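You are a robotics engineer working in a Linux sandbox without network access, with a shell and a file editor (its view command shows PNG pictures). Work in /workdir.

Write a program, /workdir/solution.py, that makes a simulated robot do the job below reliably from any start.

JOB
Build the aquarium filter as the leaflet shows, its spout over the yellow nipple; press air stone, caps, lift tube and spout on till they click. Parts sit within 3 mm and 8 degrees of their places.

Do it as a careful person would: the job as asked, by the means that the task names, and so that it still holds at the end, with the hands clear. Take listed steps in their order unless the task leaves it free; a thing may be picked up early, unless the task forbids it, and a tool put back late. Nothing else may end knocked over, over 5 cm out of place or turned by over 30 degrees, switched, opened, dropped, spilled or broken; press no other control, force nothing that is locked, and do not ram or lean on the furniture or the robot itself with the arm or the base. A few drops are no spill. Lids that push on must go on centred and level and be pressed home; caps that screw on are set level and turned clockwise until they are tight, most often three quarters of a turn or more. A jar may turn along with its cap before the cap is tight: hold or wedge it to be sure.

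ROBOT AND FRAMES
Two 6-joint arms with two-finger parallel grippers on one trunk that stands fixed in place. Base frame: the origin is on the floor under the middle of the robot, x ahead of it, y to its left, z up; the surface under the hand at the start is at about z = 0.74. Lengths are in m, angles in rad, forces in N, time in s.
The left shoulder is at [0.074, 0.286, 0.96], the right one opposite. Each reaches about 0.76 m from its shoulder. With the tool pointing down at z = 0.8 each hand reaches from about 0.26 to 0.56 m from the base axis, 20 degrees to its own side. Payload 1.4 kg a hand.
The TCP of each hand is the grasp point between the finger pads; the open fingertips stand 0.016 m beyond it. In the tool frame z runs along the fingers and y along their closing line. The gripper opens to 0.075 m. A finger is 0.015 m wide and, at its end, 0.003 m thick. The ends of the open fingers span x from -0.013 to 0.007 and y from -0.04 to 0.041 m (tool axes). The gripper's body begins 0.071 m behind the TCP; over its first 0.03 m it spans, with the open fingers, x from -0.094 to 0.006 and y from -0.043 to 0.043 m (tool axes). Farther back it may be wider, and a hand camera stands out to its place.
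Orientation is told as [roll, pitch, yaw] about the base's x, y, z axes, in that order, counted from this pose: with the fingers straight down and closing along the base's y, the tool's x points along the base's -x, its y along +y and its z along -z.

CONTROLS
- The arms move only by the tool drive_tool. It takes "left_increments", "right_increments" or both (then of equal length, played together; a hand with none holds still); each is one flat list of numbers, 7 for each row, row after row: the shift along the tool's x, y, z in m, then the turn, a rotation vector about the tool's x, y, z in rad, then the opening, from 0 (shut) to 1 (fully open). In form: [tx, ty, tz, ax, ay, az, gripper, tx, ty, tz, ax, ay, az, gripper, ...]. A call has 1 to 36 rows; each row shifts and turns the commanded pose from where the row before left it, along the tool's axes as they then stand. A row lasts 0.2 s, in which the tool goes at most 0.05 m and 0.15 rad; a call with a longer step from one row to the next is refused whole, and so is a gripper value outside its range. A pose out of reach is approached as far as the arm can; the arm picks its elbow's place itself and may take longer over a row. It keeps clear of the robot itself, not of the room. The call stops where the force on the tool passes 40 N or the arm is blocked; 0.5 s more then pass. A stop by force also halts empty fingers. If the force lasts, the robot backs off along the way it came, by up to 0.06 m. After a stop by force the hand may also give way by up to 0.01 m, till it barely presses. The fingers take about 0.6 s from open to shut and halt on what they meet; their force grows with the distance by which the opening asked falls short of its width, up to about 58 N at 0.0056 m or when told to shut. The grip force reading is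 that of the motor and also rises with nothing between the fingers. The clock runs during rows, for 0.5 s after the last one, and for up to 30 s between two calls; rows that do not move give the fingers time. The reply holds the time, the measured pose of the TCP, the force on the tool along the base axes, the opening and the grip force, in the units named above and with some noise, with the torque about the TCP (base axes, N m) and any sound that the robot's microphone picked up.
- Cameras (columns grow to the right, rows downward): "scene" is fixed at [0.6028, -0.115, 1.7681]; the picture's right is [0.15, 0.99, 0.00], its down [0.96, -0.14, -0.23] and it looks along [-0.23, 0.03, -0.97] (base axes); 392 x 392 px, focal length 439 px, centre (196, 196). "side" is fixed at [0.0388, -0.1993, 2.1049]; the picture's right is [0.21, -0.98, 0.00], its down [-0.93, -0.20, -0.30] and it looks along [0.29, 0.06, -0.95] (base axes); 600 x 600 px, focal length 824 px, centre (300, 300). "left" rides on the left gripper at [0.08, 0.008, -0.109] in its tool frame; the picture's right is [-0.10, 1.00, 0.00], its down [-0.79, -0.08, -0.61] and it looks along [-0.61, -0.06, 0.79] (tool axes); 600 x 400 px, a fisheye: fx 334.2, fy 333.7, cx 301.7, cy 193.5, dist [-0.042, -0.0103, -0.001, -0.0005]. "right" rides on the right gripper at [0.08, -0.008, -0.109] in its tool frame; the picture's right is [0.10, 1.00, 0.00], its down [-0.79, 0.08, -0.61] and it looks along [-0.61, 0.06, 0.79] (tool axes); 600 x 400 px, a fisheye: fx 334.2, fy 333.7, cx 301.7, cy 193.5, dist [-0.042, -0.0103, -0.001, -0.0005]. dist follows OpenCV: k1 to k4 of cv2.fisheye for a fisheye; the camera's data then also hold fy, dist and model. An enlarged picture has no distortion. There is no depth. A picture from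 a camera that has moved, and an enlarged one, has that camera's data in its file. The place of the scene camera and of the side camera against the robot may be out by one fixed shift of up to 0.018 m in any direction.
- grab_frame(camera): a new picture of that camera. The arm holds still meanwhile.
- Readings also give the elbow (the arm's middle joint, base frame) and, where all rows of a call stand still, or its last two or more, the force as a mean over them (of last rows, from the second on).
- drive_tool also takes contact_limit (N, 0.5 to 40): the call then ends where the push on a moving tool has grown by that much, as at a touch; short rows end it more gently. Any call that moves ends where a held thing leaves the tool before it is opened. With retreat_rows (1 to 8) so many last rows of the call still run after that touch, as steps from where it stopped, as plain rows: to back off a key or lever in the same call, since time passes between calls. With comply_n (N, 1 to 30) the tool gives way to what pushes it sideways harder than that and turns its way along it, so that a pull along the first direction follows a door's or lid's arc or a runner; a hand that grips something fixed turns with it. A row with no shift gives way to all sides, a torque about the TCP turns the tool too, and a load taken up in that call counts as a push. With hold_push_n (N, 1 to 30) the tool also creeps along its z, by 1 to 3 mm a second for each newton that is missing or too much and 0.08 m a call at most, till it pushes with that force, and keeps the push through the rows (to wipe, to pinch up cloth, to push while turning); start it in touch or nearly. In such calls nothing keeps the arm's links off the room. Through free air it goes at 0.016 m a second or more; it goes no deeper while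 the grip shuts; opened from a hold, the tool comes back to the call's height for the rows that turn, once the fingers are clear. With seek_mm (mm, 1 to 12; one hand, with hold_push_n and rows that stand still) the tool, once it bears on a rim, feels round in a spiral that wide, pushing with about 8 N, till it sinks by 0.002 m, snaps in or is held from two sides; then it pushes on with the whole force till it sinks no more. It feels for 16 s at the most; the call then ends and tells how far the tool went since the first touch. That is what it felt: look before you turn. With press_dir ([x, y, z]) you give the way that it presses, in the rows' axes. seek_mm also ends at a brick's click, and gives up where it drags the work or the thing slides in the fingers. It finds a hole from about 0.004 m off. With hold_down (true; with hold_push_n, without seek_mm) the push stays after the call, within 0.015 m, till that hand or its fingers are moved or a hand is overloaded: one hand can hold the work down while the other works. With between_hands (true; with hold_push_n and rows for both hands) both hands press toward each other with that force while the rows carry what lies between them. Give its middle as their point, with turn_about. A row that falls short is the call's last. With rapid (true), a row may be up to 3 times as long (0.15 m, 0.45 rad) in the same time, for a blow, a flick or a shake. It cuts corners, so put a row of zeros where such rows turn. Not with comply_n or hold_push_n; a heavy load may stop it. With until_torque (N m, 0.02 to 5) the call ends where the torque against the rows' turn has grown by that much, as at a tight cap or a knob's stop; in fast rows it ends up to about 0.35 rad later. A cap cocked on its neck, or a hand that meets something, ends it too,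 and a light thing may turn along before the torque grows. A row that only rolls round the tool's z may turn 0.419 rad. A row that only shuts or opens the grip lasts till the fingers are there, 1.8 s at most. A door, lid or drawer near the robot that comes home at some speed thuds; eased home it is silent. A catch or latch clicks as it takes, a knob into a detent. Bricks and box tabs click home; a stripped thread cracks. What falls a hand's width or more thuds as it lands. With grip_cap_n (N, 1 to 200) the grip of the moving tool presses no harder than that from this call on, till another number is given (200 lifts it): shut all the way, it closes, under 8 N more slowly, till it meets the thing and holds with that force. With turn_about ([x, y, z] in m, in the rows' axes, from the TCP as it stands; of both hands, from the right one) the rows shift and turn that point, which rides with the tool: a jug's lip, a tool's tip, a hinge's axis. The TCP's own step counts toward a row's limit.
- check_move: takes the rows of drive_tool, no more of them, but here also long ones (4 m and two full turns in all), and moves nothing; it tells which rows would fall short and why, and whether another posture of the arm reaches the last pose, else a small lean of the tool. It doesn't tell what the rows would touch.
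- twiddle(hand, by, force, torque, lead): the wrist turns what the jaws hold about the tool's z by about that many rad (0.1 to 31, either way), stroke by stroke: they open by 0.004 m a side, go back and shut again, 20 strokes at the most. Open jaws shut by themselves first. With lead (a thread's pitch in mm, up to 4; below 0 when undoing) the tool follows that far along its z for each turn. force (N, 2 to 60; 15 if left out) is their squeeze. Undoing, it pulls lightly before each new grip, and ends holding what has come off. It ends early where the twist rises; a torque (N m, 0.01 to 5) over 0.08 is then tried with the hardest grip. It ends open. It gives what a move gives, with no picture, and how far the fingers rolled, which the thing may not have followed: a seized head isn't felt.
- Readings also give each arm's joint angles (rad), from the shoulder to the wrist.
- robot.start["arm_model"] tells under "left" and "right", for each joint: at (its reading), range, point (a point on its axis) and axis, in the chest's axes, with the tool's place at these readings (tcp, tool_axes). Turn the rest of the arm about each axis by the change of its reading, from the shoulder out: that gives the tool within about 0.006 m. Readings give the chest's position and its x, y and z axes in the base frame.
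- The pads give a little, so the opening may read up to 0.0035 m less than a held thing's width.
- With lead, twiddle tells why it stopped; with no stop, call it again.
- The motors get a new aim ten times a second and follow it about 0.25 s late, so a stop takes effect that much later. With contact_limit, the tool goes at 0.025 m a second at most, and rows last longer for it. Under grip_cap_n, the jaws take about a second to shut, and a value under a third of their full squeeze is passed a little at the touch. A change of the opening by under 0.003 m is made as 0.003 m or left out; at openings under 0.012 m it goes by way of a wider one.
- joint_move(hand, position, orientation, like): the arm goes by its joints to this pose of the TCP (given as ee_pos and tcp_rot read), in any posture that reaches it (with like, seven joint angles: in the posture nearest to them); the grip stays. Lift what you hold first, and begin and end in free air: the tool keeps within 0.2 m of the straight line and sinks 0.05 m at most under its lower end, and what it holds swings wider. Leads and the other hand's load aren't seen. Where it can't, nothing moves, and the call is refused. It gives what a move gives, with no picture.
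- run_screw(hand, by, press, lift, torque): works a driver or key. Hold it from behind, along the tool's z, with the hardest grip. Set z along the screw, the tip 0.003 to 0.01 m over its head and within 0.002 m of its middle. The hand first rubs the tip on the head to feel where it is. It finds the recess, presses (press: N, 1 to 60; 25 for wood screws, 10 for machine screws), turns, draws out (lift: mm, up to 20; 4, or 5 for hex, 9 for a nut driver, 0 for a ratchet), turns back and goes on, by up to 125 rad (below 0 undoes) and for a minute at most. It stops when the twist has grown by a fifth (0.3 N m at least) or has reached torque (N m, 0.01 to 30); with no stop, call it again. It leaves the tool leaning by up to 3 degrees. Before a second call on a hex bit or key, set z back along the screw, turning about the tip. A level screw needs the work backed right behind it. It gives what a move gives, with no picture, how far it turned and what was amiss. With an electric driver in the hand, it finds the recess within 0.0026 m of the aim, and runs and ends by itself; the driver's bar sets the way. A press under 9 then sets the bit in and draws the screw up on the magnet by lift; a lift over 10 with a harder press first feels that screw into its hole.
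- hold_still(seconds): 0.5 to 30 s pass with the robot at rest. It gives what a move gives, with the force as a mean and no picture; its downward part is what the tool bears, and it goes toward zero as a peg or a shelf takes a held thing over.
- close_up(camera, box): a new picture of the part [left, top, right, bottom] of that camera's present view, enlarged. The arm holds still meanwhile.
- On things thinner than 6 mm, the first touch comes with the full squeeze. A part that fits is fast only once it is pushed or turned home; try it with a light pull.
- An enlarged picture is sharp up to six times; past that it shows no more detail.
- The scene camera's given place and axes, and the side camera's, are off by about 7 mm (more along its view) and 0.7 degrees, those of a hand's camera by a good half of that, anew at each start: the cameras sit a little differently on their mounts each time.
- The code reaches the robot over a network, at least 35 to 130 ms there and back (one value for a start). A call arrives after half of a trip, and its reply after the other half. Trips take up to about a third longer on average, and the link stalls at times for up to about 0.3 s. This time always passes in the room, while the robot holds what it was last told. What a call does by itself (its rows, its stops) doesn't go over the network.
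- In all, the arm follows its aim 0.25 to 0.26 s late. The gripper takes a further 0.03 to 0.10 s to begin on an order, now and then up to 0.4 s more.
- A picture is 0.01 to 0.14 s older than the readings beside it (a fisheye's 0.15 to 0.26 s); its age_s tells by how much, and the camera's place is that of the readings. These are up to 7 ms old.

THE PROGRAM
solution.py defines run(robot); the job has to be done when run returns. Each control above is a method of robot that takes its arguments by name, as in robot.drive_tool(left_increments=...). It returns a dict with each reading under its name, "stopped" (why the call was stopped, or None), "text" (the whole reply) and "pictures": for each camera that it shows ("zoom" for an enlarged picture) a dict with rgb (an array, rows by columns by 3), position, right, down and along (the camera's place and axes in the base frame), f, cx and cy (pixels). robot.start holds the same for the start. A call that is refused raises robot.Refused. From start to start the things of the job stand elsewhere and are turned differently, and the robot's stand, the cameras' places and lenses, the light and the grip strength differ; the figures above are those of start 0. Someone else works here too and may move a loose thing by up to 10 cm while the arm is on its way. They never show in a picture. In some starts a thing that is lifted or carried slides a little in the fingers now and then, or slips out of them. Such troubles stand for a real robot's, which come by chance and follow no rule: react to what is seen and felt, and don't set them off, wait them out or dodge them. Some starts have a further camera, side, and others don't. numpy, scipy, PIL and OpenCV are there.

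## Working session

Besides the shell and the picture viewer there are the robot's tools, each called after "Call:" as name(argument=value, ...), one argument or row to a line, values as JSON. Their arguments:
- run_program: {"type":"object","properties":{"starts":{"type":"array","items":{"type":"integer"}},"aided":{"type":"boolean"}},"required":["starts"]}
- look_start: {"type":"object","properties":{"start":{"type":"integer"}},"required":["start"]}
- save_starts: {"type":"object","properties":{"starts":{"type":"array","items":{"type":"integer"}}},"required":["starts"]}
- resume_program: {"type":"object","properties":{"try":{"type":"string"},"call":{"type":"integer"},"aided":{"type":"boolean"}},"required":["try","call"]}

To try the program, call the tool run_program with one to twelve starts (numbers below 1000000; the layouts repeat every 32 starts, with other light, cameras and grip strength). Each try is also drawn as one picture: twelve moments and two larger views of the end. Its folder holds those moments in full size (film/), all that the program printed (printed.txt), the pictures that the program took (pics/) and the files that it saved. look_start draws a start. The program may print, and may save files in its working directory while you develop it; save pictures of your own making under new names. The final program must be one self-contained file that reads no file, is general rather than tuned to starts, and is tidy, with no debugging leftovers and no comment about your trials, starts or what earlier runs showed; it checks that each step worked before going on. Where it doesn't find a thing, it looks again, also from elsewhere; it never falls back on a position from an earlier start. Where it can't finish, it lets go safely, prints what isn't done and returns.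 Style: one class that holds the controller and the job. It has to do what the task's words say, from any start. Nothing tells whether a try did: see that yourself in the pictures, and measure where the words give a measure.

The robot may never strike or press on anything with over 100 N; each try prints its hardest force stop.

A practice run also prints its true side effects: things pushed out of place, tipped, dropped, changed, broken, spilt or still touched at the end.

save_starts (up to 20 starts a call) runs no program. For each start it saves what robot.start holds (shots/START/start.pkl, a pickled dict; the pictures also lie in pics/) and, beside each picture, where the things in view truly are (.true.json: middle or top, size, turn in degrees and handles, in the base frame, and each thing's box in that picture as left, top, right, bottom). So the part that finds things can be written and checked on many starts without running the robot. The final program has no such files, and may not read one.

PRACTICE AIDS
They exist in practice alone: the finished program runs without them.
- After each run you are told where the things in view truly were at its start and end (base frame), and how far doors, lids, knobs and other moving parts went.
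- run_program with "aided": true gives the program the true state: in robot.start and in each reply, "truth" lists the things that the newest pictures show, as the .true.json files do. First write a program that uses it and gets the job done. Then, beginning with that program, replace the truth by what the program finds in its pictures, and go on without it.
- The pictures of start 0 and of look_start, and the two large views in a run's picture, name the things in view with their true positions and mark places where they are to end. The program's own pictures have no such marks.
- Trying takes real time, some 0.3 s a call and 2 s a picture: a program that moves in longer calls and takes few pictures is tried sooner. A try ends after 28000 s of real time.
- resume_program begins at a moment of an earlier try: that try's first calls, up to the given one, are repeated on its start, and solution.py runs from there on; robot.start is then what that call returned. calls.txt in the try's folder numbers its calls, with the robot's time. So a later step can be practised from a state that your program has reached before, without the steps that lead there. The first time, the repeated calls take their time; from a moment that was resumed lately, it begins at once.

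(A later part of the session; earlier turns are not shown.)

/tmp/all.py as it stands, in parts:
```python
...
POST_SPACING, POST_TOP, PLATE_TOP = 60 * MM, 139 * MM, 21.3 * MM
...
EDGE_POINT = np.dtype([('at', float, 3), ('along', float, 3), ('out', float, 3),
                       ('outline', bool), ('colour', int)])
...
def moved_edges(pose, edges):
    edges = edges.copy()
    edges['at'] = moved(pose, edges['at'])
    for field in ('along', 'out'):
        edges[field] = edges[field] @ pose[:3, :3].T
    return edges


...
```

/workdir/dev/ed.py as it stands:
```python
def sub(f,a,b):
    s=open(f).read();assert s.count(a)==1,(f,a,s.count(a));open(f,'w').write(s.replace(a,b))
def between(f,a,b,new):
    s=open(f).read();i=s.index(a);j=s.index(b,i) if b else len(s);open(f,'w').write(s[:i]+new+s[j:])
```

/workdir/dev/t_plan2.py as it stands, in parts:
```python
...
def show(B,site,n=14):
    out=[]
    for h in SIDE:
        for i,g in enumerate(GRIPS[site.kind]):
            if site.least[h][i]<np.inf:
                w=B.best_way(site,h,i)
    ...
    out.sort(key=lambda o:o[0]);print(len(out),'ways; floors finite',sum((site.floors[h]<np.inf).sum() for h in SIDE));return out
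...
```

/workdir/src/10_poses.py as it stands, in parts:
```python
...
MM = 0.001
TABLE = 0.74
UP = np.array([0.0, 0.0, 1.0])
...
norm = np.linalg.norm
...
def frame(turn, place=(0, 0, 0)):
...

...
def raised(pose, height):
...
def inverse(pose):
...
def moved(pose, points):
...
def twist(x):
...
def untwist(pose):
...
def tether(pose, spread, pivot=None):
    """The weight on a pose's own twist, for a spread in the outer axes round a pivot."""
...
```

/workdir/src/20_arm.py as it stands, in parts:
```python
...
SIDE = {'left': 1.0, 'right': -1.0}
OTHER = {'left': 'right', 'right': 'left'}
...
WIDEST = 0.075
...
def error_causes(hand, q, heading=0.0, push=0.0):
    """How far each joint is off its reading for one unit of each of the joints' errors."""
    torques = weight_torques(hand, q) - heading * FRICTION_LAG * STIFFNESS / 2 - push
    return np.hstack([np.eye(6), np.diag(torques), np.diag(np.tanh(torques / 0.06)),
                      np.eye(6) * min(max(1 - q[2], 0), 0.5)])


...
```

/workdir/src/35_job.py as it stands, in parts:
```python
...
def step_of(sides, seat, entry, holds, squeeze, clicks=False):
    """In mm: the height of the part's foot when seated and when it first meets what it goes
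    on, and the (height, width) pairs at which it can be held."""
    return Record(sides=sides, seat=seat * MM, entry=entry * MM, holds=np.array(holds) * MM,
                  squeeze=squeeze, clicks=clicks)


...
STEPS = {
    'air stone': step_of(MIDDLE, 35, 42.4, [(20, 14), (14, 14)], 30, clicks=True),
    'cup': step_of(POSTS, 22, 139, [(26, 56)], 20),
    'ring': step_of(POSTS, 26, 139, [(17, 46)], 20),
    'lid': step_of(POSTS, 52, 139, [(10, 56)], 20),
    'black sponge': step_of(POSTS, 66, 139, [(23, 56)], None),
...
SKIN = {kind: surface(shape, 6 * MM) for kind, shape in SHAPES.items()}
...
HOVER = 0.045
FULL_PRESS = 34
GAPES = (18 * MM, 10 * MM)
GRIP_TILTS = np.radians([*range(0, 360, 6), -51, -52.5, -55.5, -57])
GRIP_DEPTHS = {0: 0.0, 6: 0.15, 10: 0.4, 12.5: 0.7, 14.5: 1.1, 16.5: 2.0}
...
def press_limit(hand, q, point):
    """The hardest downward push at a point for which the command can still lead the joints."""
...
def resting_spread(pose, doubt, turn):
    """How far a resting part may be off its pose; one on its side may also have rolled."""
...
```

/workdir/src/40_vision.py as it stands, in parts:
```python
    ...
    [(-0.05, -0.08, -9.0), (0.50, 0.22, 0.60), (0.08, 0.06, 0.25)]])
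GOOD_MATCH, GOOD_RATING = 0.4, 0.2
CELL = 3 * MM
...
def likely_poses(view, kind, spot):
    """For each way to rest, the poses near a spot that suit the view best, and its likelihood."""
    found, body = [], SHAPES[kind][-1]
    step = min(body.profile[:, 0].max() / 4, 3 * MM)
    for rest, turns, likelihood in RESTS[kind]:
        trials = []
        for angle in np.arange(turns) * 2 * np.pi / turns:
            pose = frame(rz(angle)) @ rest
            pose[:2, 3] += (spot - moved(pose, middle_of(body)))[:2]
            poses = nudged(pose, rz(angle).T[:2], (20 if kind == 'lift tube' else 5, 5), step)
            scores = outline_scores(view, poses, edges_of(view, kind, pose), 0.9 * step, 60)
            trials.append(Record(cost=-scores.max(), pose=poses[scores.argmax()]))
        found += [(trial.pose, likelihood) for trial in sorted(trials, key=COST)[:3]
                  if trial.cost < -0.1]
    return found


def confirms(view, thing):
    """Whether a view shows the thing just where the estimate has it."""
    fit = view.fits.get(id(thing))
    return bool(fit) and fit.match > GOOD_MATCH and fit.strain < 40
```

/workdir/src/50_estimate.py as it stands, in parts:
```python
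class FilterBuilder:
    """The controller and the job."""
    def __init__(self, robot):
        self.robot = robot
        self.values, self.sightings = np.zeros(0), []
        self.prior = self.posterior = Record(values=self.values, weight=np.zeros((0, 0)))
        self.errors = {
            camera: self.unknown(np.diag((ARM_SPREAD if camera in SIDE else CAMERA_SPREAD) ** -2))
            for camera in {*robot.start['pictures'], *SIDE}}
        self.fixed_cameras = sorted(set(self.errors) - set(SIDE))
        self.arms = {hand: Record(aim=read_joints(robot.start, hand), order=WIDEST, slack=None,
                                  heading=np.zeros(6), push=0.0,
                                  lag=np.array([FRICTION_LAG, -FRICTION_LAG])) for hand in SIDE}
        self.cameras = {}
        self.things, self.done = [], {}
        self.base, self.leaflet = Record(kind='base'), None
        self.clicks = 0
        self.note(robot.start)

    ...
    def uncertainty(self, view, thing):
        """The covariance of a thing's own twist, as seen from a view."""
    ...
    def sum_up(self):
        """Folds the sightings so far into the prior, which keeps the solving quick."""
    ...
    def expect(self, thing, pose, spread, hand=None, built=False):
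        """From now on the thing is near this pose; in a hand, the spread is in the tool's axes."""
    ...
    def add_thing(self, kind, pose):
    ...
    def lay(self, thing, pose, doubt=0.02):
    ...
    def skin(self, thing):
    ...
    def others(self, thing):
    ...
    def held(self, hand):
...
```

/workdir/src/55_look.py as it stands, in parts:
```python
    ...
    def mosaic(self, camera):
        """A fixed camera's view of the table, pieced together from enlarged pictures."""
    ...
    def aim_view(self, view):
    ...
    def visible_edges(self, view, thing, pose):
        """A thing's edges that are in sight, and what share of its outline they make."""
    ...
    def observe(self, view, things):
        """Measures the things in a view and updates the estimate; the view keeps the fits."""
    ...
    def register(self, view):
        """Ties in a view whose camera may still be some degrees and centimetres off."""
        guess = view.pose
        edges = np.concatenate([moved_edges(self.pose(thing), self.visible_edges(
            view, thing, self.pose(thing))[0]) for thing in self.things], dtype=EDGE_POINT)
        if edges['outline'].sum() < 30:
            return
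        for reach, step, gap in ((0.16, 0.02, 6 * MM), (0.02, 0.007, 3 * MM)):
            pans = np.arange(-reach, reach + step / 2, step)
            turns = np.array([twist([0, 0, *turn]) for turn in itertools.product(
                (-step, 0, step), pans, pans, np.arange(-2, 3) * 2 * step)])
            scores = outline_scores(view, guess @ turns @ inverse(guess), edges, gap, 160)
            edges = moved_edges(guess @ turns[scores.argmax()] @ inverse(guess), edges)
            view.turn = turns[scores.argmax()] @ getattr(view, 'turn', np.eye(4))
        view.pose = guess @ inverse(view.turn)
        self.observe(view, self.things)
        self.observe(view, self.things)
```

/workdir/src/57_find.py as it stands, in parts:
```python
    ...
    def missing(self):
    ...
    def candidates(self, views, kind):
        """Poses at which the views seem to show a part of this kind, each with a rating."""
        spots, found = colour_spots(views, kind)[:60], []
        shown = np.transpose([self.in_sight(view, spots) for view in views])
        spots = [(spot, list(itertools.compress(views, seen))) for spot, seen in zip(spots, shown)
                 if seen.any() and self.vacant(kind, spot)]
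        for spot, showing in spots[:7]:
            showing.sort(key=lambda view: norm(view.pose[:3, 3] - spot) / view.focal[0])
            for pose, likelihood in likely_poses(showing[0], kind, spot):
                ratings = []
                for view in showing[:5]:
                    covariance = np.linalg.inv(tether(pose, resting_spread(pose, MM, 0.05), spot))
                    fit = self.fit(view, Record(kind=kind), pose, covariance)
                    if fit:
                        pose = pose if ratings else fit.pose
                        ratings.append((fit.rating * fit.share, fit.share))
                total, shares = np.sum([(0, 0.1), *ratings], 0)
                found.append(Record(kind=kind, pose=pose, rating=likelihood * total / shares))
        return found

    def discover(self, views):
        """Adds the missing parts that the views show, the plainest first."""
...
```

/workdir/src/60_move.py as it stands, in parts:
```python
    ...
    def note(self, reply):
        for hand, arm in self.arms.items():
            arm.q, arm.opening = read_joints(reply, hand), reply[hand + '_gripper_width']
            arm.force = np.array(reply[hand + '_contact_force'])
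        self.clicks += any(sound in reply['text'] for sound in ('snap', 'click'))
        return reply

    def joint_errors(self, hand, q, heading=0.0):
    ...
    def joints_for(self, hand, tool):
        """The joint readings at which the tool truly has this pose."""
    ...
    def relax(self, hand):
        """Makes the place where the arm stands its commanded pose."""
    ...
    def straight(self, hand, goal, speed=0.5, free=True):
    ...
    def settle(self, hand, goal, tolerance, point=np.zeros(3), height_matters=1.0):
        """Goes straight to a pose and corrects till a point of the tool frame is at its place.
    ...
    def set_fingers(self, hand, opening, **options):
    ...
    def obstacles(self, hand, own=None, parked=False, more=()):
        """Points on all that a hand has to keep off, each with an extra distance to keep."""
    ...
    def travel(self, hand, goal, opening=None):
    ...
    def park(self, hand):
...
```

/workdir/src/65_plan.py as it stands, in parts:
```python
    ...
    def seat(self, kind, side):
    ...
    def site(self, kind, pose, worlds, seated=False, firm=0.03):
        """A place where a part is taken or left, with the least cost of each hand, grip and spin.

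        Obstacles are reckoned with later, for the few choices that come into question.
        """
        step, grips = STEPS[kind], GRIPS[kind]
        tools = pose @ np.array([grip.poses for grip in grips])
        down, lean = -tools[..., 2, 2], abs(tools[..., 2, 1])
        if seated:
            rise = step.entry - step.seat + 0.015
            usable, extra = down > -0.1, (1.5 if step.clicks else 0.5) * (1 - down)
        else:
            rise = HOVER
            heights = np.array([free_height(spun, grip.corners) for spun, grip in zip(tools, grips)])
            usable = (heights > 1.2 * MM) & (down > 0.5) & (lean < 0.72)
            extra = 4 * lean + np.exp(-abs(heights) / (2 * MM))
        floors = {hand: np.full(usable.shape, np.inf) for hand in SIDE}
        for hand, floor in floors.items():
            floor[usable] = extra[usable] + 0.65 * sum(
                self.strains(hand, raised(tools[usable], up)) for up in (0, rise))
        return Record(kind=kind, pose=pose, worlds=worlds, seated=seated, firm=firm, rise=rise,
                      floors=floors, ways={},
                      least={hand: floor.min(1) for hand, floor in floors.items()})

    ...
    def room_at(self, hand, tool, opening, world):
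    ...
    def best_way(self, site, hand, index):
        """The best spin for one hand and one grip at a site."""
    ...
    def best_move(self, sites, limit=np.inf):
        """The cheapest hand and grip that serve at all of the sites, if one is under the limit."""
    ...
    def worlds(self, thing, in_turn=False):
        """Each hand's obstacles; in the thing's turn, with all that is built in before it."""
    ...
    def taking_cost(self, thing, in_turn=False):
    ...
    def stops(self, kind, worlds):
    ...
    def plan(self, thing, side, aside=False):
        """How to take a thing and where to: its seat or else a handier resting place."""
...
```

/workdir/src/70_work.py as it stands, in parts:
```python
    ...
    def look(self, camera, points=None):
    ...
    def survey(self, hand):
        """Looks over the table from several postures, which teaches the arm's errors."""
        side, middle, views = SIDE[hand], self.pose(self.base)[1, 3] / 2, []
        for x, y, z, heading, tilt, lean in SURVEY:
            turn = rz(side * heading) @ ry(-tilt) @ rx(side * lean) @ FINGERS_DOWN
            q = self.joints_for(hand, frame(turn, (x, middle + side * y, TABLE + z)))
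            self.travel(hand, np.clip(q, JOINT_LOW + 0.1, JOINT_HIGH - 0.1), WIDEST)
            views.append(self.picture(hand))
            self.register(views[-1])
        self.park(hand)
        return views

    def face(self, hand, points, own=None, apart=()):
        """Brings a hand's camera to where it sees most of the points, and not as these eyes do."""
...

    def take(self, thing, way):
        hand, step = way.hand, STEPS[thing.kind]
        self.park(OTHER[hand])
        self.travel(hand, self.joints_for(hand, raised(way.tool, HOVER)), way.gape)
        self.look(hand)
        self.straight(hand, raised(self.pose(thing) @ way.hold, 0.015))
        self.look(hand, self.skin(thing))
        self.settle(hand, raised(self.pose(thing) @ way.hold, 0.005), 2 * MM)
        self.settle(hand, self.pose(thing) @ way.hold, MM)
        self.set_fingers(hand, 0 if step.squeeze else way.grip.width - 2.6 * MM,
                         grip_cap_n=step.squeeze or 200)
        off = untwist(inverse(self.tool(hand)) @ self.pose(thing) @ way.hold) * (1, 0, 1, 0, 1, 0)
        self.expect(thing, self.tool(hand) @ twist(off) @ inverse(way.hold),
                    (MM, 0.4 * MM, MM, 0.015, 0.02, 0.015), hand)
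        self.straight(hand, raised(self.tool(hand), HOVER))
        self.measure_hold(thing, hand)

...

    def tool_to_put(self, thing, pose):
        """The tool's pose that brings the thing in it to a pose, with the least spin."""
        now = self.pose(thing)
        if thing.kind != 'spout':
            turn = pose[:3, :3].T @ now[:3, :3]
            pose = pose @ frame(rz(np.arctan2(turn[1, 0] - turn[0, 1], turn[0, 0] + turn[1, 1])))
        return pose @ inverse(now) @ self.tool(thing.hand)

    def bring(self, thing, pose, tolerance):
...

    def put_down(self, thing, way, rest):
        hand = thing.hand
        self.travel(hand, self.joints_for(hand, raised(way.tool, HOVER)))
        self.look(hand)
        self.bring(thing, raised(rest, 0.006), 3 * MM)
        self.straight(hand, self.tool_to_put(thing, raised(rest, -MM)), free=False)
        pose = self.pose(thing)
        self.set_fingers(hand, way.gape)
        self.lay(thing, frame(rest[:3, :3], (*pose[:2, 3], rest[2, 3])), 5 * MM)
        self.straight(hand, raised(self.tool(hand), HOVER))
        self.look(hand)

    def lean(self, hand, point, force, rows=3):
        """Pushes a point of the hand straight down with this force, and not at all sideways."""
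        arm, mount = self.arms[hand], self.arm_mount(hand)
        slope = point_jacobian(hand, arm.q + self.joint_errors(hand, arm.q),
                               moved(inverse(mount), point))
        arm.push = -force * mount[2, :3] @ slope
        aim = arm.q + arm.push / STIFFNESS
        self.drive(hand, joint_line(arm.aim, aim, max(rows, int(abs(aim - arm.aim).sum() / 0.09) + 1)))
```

```bash
cd /workdir && cat > /tmp/e.py <<'EOF'
exec(open('/workdir/dev/ed.py').read())
sub('src/20_arm.py',"STIFFNESS / 2 - push","STIFFNESS / 2 - 0.7 * push")
f='src/40_vision.py'
sub(f,"GOOD_MATCH, GOOD_RATING = 0.4, 0.2","GOOD_MATCH, POOR_MATCH, GOOD_RATING = 0.4, 0.25, 0.22")
between(f,"def confirms(",None,'''def confirms(view, thing):
    """Whether a view shows the thing just where the estimate has it."""
    fit = view.fits.get(id(thing))
    return bool(fit) and fit.match > GOOD_MATCH and fit.strain < 40


def doubts(view, thing):
    return id(thing) in view.fits and not confirms(view, thing)


def denies(view, thing, match=POOR_MATCH, share=0.0):
    fit = view.fits.get(id(thing))
    return bool(fit) and fit.match < match and fit.share > share


def mean_rating(fits):
    return sum(fit.rating * fit.share for fit in fits) / (sum(fit.share for fit in fits) + 0.2)

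''')
f='src/57_find.py'
between(f,"                ratings = []","        return found",'''                fits = []
                for view in showing[:5]:
                    pose = fits[0].pose if fits else pose
                    hold = tether(pose, resting_spread(pose, MM if fits else 2 * MM, 0.05), spot)
                    fits += filter(None, [self.fit(view, Record(kind=kind), pose, np.linalg.inv(hold))])
                if fits:
                    found.append(Record(kind=kind, pose=fits[0].pose,
                                        rating=likelihood * mean_rating(fits)))
''')
s=open(f).read().rstrip('\n')+'''

    def account(self, views):
        """Drops the things that the views don't bear out, and adds those that they show."""
        self.review(views)
        for thing in self.things:
            fits = [view.fits[id(thing)] for view in views if id(thing) in view.fits]
            if fits and not thing.built and mean_rating(fits) < GOOD_RATING * (thing is not self.base):
                self.forget(thing)
        if self.missing():
            self.discover(views)
            self.review(views)

    def review(self, views):
        for view in views:
            self.aim_view(view)
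            self.observe(view, self.things)

    def forget(self, thing):
        self.things = self.others(thing)
        self.placed = {seat: other for seat, other in self.placed.items() if other is not thing}

    def take_stock(self, thorough):
        """Looks over the table with the fixed cameras and, if need be, with the hands' cameras."""
        for hand in SIDE:
            self.park(hand)
        views = [self.mosaic(camera) for camera in self.fixed_cameras]
        for view in views:
            self.register(view)
        if not thorough:
            self.account(views)
        if thorough or self.missing():
            self.account(views + self.survey('left') + self.survey('right'))
        self.sum_up()
'''
open(f,'w').write(s)
f='src/55_look.py'
sub(f,'''        guess = view.pose
        edges = np.concatenate([moved_edges(self.pose(thing), self.visible_edges(
            view, thing, self.pose(thing))[0]) for thing in self.things], dtype=EDGE_POINT)
''','''        if not self.things:
            self.discover([view])
        guess, turn, edges = view.pose, np.eye(4), np.zeros(0, EDGE_POINT)
        for thing in self.things:
            pose = self.pose(thing)
            edges = np.append(edges, moved_edges(pose, self.visible_edges(view, thing, pose)[0]))
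''')
sub(f,"twist([0, 0, *turn]) for turn in itertools","twist([0, 0, *pan]) for pan in itertools")
sub(f,"view.turn = turns[scores.argmax()] @ getattr(view, 'turn', np.eye(4))","turn = turns[scores.argmax()] @ turn")
sub(f,"inverse(view.turn)","inverse(turn)")
for f in 'src/50_estimate.py','src/65_plan.py','dev/t_plan.py':
    s=open(f).read().replace('.done','.placed');open(f,'w').write(s)
f='src/70_work.py'
sub(f,"side, middle, views = SIDE[hand], self.pose(self.base)[1, 3] / 2, []","side, views = SIDE[hand], []\n        middle = self.pose(self.base)[1, 3] / 2 if self.things else 0.0")
between(f,"    def take(self","    def tool_to_put",'''    def lose(self, thing, why):
        self.forget(thing)
        raise RuntimeError(f'the {thing.kind} {why}')

    def make_sure(self, thing, view):
        """Follows a resting thing that was nudged, and gives up one that is gone."""
        for doubt in (2 * MM, 6 * MM):
            if doubts(view, thing):
                self.lay(thing, self.pose(thing), doubt)
                self.observe(view, self.things)
        if denies(view, thing):
            self.lose(thing, 'is not where it was')

    def grasp(self, thing, way):
        hand, step = way.hand, STEPS[thing.kind]
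        self.park(OTHER[hand])
        self.travel(hand, self.joints_for(hand, raised(self.pose(thing) @ way.hold, HOVER)), way.gape)
        for height, tolerance, points in ((0.018, 3 * MM, None), (0.005, 2 * MM, self.skin(thing))):
            view = self.look(hand, points)
            self.make_sure(self.base if thing.built else thing, view)
            for other in self.others(thing):
                near = norm((self.pose(other) - self.pose(thing))[:3, 3]) < 0.2
                if near and not other.built and denies(view, other, 0.1, 0.7):
                    self.lose(other, 'is not where it was')
            tool = self.pose(thing) @ way.hold
            if self.room_at(hand, tool, way.gape, self.obstacles(hand, thing)) < -MM:
                raise RuntimeError(f'the {thing.kind} is hemmed in')
            self.settle(hand, raised(tool, height), tolerance)
        self.settle(hand, self.pose(thing) @ way.hold, MM)
        self.set_fingers(hand, 0 if step.squeeze else way.grip.width - 2.6 * MM,
                         grip_cap_n=step.squeeze or 200)
        if abs(self.arms[hand].opening + MM - way.grip.width) > 4 * MM:
            self.lose(thing, 'was missed')
        off = untwist(inverse(self.tool(hand)) @ self.pose(thing) @ way.hold) * (1, 0, 1, 0, 1, 0)
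        self.expect(thing, self.tool(hand) @ twist(off) @ inverse(way.hold),
                    (MM, 0.4 * MM, MM, 0.015, 0.02, 0.015), hand)
        thing.way = way

    def take(self, thing, way):
        self.grasp(thing, way)
        self.rise(way.hand)
        self.measure_hold(thing, way.hand)

    def rise(self, hand, height=HOVER):
        self.straight(hand, raised(self.tool(hand), height))

    def gripped(self, thing):
        return self.arms[thing.hand].opening > 0.6 * thing.way.grip.width

    def measure_hold(self, thing, camera, more=np.zeros((0, 3))):
        """Looks how a thing sits in the fingers, where it may have slid."""
        if not self.gripped(thing):
            self.lose(thing, 'slipped out')
        view = self.look(camera, np.vstack([self.skin(thing), more]))
        for slide in (2 * MM, 6 * MM):
            if doubts(view, thing):
                self.expect(thing, self.pose(thing), (slide, 0.5 * MM, slide, 0.02, 30 * slide, 0.02),
                            thing.hand)
                self.observe(view, self.things)
        if camera == thing.hand and denies(view, thing):
            raise RuntimeError(f'the {thing.kind} is not seen in the hand')
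        return view

''')
between(f,"    def put_down(","    def lean(",'''    def put_down(self, thing, way, rest):
        hand = thing.hand
        self.travel(hand, self.joints_for(hand, raised(way.tool, HOVER)))
        self.look(hand)
        self.bring(thing, raised(rest, 0.006), 3 * MM)
        self.straight(hand, self.tool_to_put(thing, raised(rest, -MM)), free=False)
        pose = self.pose(thing)
        self.set_fingers(hand, way.gape)
        self.lay(thing, frame(rest[:3, :3], (*pose[:2, 3], rest[2, 3])), 5 * MM)
        self.rise(hand)
        self.make_sure(thing, self.look(hand))

    def put_away(self, thing):
        """Frees a hand by putting its thing down at a spare place."""
        hand, place = thing.hand, self.pose(thing)[:3, 3] - self.pose(self.base)[:3, 3]
        self.park(OTHER[hand])
        if norm(place[:2]) < POST_SPACING + 0.015:
            self.rise(hand, max(STEPS[thing.kind].entry + 0.015 - place[2], MM))
        best, rest = Record(cost=np.inf), None
        for stop in self.stops(thing.kind, self.worlds(thing)):
            if stop.least[hand][thing.way.index] < best.cost:
                way = self.best_way(stop, hand, thing.way.index)
                best, rest = (way, stop.pose) if way.cost < best.cost else (best, rest)
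        if rest is None:
            raise RuntimeError(f'there is no place for the {thing.kind}')
        self.put_down(thing, best, rest)

''')
open('src/80_build.py','w').write('''    # ------------------------------------------------------------ building a part in

    def over_seat(self, thing, side):
        return (inverse(self.seat(thing.kind, side)) @ self.pose(thing))[2, 3]

    def line_up(self, thing, side, second_opinion):
        """Brings a held part just over what it goes on, by one hand's camera or by both."""
        hand, kind, depth = thing.hand, thing.kind, STEPS[thing.kind].depth
        self.bring(thing, raised(self.seat(kind, side), depth + 0.008), 1.5 * MM)
        zone = moved(raised(self.seat(kind, side), depth - 0.025), SKIN[kind][SKIN[kind][:, 2] < 0.04])
        view = self.measure_hold(thing, hand, zone)
        if second_opinion:
            self.face(OTHER[hand], zone + 0.02 * UP, thing, [view.pose[:3, 3]])
            self.look(OTHER[hand])
            self.measure_hold(thing, OTHER[hand], zone)
        self.bring(thing, raised(self.seat(kind, side), depth + 0.003),
                   0.5 * MM if second_opinion else MM)

    def lower(self, thing, side, height):
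        """Lets a held part down to a height over its seat; False if it catches on the way."""
        hand, step, nudges = thing.hand, STEPS[thing.kind], 0
        while self.over_seat(thing, side) > height + 1.5 * MM and nudges < 6:
            start = self.over_seat(thing, side)
            goal = max(start - (0.005 if start > step.depth - 0.008 else 0.02), height - MM)
            self.straight(hand, self.tool_to_put(thing, raised(self.seat(thing.kind, side), goal)),
                          0.3, free=False)
            stand = self.over_seat(thing, side)
            if start - stand < 0.3 * (start - goal):
                nudges += 1
                for force in (3, 7, 0):
                    self.lean(hand, self.pose(thing)[:3, 3], force)
                if stand - self.over_seat(thing, side) < MM:
                    break
        return self.over_seat(thing, side) < height + 4.5 * MM

    def set_on(self, thing, way, side):
        hand, step = thing.hand, STEPS[thing.kind]
        self.travel(hand, self.joints_for(hand, raised(way.tool, step.depth + 0.015)))
        for attempt in range(3):
            self.make_sure(self.base, self.look(hand))
            self.line_up(thing, side, step.clicks or attempt > 0)
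            if self.lower(thing, side, way.fall) or self.clicks:
                return
            self.rise(hand, step.depth + 0.015 - self.over_seat(thing, side))
        raise RuntimeError(f'the {thing.kind} does not go on')

    def press(self, thing):
        """Pushes a held part down till it clicks; only lightly where the arm stands badly for it."""
        hand = thing.hand
        most = press_limit(hand, self.arms[hand].q, self.pose(thing)[:3, 3])
        self.set_fingers(hand, 0, grip_cap_n=200)
        for force in np.linspace(10, most, 5) if most > 0.7 * FULL_PRESS else [8]:
            if not self.clicks:
                self.lean(hand, self.pose(thing)[:3, 3], force)
        self.lean(hand, self.pose(thing)[:3, 3], 0)

    def suppose_on(self, thing, side, height=0.0):
        self.expect(thing, raised(self.seat(thing.kind, side), height),
                    (MM, MM, 2.5 * MM, 0.02, 0.02, 0.05), built=True)
        self.placed[thing.kind, side] = thing

    def leave_on(self, thing, way, side):
        self.set_fingers(way.hand, way.gape)
        self.lay(self.base, self.pose(self.base), 2 * MM)
        self.suppose_on(thing, side)
        self.rise(way.hand)

    def inspect(self, thing, side, hand, match=POOR_MATCH):
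        """Looks where a part sits on the base, from elsewhere if need be; True if in its seat."""
        view, eyes, step = self.look(hand), [], STEPS[thing.kind]
        self.make_sure(self.base, view)
        if step.clicks and self.clicks:
            return True
        while not confirms(view, thing) and len(eyes) < 2:
            eyes.append(view.pose[:3, 3])
            self.park(OTHER[hand])
            self.face(hand, self.skin(thing), thing, eyes)
            view = self.look(hand)
        if not confirms(view, thing):
            covariance = self.uncertainty(view, thing)
            fits = [self.fit(view, thing, raised(self.seat(thing.kind, side), height), covariance)
                    for height in np.arange(0, step.depth + 0.004, 0.006)]
            best = max(filter(None, fits), key=lambda fit: fit.match, default=None)
            if best and best.match > GOOD_MATCH:
                self.suppose_on(thing, side, max(best.pose[2, 3] - TABLE - step.seat, 0))
                self.observe(view, self.things)
            elif not best or denies(view, thing, match):
                self.lose(thing, 'is not on the base')
        return not step.clicks and self.over_seat(thing, side) < 2.5 * MM

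    def build_in(self, kind, side):
        """Does the next thing that brings a part of this kind home on one side; True once it is."""
        self.sum_up()
        thing = self.placed.get((kind, side))
        if thing:
            site = self.site(kind, self.seat(kind, side), self.worlds(thing), seated=True, firm=0.3)
            move = self.best_move([site])
            if move.cost == np.inf:
                raise RuntimeError(f'no hand can push the {kind} home')
            self.grasp(thing, move.take)
            self.lower(thing, side, move.leave.fall)
        elif kind in self.missing():
            thing = self.add_thing(kind, self.seat(kind, side))
            self.suppose_on(thing, side)
            return self.inspect(thing, side, 'left' if side > 0 else 'right', GOOD_MATCH)
        else:
            thing = max((thing for thing in self.loose() if thing.kind == kind),
                        key=lambda thing: side * self.pose(thing)[:3, 3] @ self.pose(self.base)[:3, 1])
            move = self.plan(thing, side)
            if move.cost == np.inf:
                return self.make_room(thing)
            self.take(thing, move.take)
            if not move.goal.seated:
                self.put_down(thing, move.leave, move.goal.pose)
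                return False
            self.set_on(thing, move.leave, side)
        if STEPS[kind].clicks:
            self.press(thing)
        self.leave_on(thing, move.leave, side)
        return self.inspect(thing, side, move.leave.hand)

    def loose(self):
        return [thing for thing in self.others(self.base) if not thing.built]

    def move_aside(self, thing):
        move = self.plan(thing, STEPS[thing.kind].sides[0], aside=True)
        if move.cost < np.inf:
            self.take(thing, move.take)
            self.put_down(thing, move.leave, move.goal.pose)
        return move.cost < np.inf

    def make_room(self, thing):
        """Moves away the nearest neighbour of a part that no hand can take."""
        def distance(other):
            return norm((self.pose(other) - self.pose(thing))[:3, 3])

        if not any(self.move_aside(other) for other in sorted(self.loose(), key=distance)[1:]
                   if distance(other) < 0.13):
            self.lose(thing, 'is out of reach')
        return False

    def clear_behind(self):
        """Fetches out the parts that the growing filter would wall in."""
        if 'base' in self.missing():
            raise RuntimeError('the base is not found')
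        for thing in self.loose():
            later = self.taking_cost(thing, in_turn=True)
            if later > 4 and later > self.taking_cost(thing) + 1.5:
                self.move_aside(thing)
        return True

    # ------------------------------------------------------------ the job

    def free_hands(self):
        for hand, arm in self.arms.items():
            thing = self.held(hand)
            if thing and self.gripped(thing):
                self.put_away(thing)
            elif thing or self.tool(hand)[2, 3] < TABLE + 0.2:
                self.forget(thing)
                self.set_fingers(hand, min(arm.opening + GAPES[1], WIDEST))
                self.rise(hand)

    def persist(self, action, *arguments, upset=False):
        """Repeats an action till it reports success, and sets things straight after a mishap."""
        for _ in range(ATTEMPTS):
            try:
                if upset:
                    self.free_hands()
                    self.take_stock(thorough=not self.things or self.thuds)
                upset = self.thuds = False
                if action(*arguments):
                    return True
            except (RuntimeError, self.robot.Refused) as trouble:
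                print(f'Trying again: {trouble}.')
                upset = True
        return False

    def withdraw(self):
        self.free_hands()
        for hand in SIDE:
            self.park(hand)
        return True

    def build(self):
        for hand in SIDE:
            self.relax(hand)
        seats = [(kind, side) for kind, step in STEPS.items() for side in step.sides]
        going = self.persist(self.clear_behind, upset=True)
        while going and seats:
            self.clicks = 0
            going = self.persist(self.build_in, *seats[0])
            seats = seats[going:]
        self.persist(self.withdraw)
        print('Not done: ' + ', '.join(kind for kind, _ in seats) if seats else 'The filter is built.')


def run(robot):
    FilterBuilder(robot).build()
''')
f='src/35_job.py'
sub(f,"entry=entry * MM, holds=np.array(holds) * MM,\n                  squeeze","entry=entry * MM, depth=(entry - seat) * MM,\n                  holds=np.array(holds) * MM, squeeze")
sub(f,"FULL_PRESS = 34\n","FULL_PRESS = 34\nATTEMPTS = 9\n")
sub('src/65_plan.py',"step.entry - step.seat + 0.015","step.depth + 0.015")
sub('src/50_estimate.py',"self.clicks = 0","self.clicks = self.thuds = 0")
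sub('src/60_move.py',"        return reply\n","        self.thuds += 'thud' in reply['text']\n        return reply\n")
EOF
python3 /tmp/e.py; tail -5 src/70_work.py
```

```text
        arm.push = -force * mount[2, :3] @ slope
        aim = arm.q + arm.push / STIFFNESS
        self.drive(hand, joint_line(arm.aim, aim, max(rows, int(abs(aim - arm.aim).sum() / 0.09) + 1)))
```

```bash
cd /workdir && ls && wc -l src/*.py dev/*.py && cat dev/mk.sh && cat src/00* src/10_poses.py 2>/dev/null
```

```text
dev
old
pics
runs
shots
solution.py
src
start0
   114 src/10_poses.py
   155 src/20_arm.py
   181 src/30_parts.py
   162 src/35_job.py
   229 src/40_vision.py
   147 src/50_estimate.py
   156 src/55_look.py
    74 src/57_find.py
   191 src/60_move.py
   149 src/65_plan.py
   156 src/70_work.py
   199 src/80_build.py
    33 dev/aids.py
    32 dev/campose.py
    56 dev/col1.py
    16 dev/col2.py
    33 dev/dims.py
    25 dev/dims2.py
    85 dev/dims3.py
     4 dev/ed.py
    28 dev/errfit.py
    30 dev/errfit2.py
   116 dev/geo.py
    30 dev/geo2.py
    12 dev/grip1.py
    16 dev/grip2.py
    43 dev/hooks.py
    11 dev/k1.py
    16 dev/kin0.py
     8 dev/kin1.py
    20 dev/leaf.py
     9 dev/lib.py
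    16 dev/mont.py
    27 dev/plot.py
    12 dev/summ.py
    28 dev/t_err.py
    49 dev/t_err2.py
    15 dev/t_err3.py
    29 dev/t_err4.py
    20 dev/t_est.py
    36 dev/t_find.py
     4 dev/t_lay.py
    32 dev/t_plan.py
    29 dev/t_plan2.py
    17 dev/t_plan3.py
    17 dev/t_plan4.py
    13 dev/t_views.py
    46 dev/x1.py
    13 dev/x2.py
    29 dev/x3.py
    17 dev/x4.py
  2985 total
#!/bin/bash
cd /workdir
if [ -z "$1" ]; then cat src/[1-9]*.py > solution.py; else cat src/[1-9]*.py dev/hooks.py dev/aids.py dev/$1.py > solution.py; fi
"""Builds the aquarium filter of the leaflet with the two-armed robot.

The parts are found by colour and outline, and measured by fitting their shapes to the edges in
the pictures. All measurements go into one least-squares estimate, which also learns the errors
of the arms and the cameras. Each part is then gripped in a way that suits both its resting place
and its seat, measured in the hand, set on, pressed home where it has to click, and checked.

Poses are 4 x 4 matrices and twists are (shift, rotation vector), in metres and radians.
"""
import itertools
import operator
from types import SimpleNamespace as Record

import cv2
import numpy as np
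from scipy.linalg import block_diag, cho_factor, cho_solve
from scipy.ndimage import gaussian_filter1d
from scipy.spatial import ConvexHull
from scipy.spatial.transform import Rotation

MM = 0.001
TABLE = 0.74
UP = np.array([0.0, 0.0, 1.0])
FINGERS_DOWN = np.diag([-1.0, 1.0, -1.0])
COST = operator.attrgetter('cost')
norm = np.linalg.norm


# ---------------------------------------------------------------- poses

def rx(angle):
    c, s = np.cos(angle), np.sin(angle)
    return np.array([[1, 0, 0], [0, c, -s], [0, s, c]])


def ry(angle):
    c, s = np.cos(angle), np.sin(angle)
    return np.array([[c, 0, s], [0, 1, 0], [-s, 0, c]])


def rz(angle):
    c, s = np.cos(angle), np.sin(angle)
    return np.array([[c, -s, 0], [s, c, 0], [0, 0, 1]])


def frame(turn, place=(0, 0, 0)):
    pose = np.eye(4)
    pose[:3, :3] = turn
    pose[:3, 3] = place
    return pose


def shift(x, y, z):
    return frame(np.eye(3), (x, y, z))


def raised(pose, height):
    return shift(0, 0, height) @ pose


def inverse(pose):
    return frame(pose[:3, :3].T, -pose[:3, 3] @ pose[:3, :3])


def moved(pose, points):
    return points @ pose[:3, :3].T + pose[:3, 3]


def skew(v):
    return np.array([[0, -v[2], v[1]], [v[2], 0, -v[0]], [-v[1], v[0], 0]])


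def twist(x):
    return frame(cv2.Rodrigues(np.array(x[3:], float))[0], x[:3])


def twist_slope(x):
    """The motion, in the outer axes, that a small change of a twist's numbers makes."""
    slope = np.eye(6)
    slope[3:, 3:] += skew(x[3:]) / 2 + skew(x[3:]) @ skew(x[3:]) / 6
    slope[:3, 3:] = skew(x[:3]) @ slope[3:, 3:]
    return slope


def untwist(pose):
    axis = np.array([pose[2, 1] - pose[1, 2], pose[0, 2] - pose[2, 0], pose[1, 0] - pose[0, 1]])
    size = norm(axis) + 1e-12
    angle = np.arctan2(size, pose[0, 0] + pose[1, 1] + pose[2, 2] - 1)
    return np.concatenate([pose[:3, 3], axis * angle / size])


def adjoint(pose):
    """Takes a twist in the pose's own axes to the same motion in the outer axes."""
    matrix = np.zeros((6, 6))
    matrix[:3, :3] = matrix[3:, 3:] = pose[:3, :3]
    matrix[:3, 3:] = skew(pose[:3, 3]) @ pose[:3, :3]
    return matrix


def tether(pose, spread, pivot=None):
    """The weight on a pose's own twist, for a spread in the outer axes round a pivot."""
    pivot = pose[:3, 3] if pivot is None else pivot
    scaled = adjoint(shift(*-pivot) @ pose) / np.array(spread)[:, None]
    return scaled.T @ scaled


def nudged(pose, ways, counts, step):
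    """The pose, shifted to each point of a grid of so many steps along the given directions."""
    grid = np.array(list(itertools.product(*(range(-count, count + 1) for count in counts))))
    poses = np.tile(pose, (len(grid), 1, 1))
    poses[:, :3, 3] += step * grid @ np.array(ways)
    return poses
```

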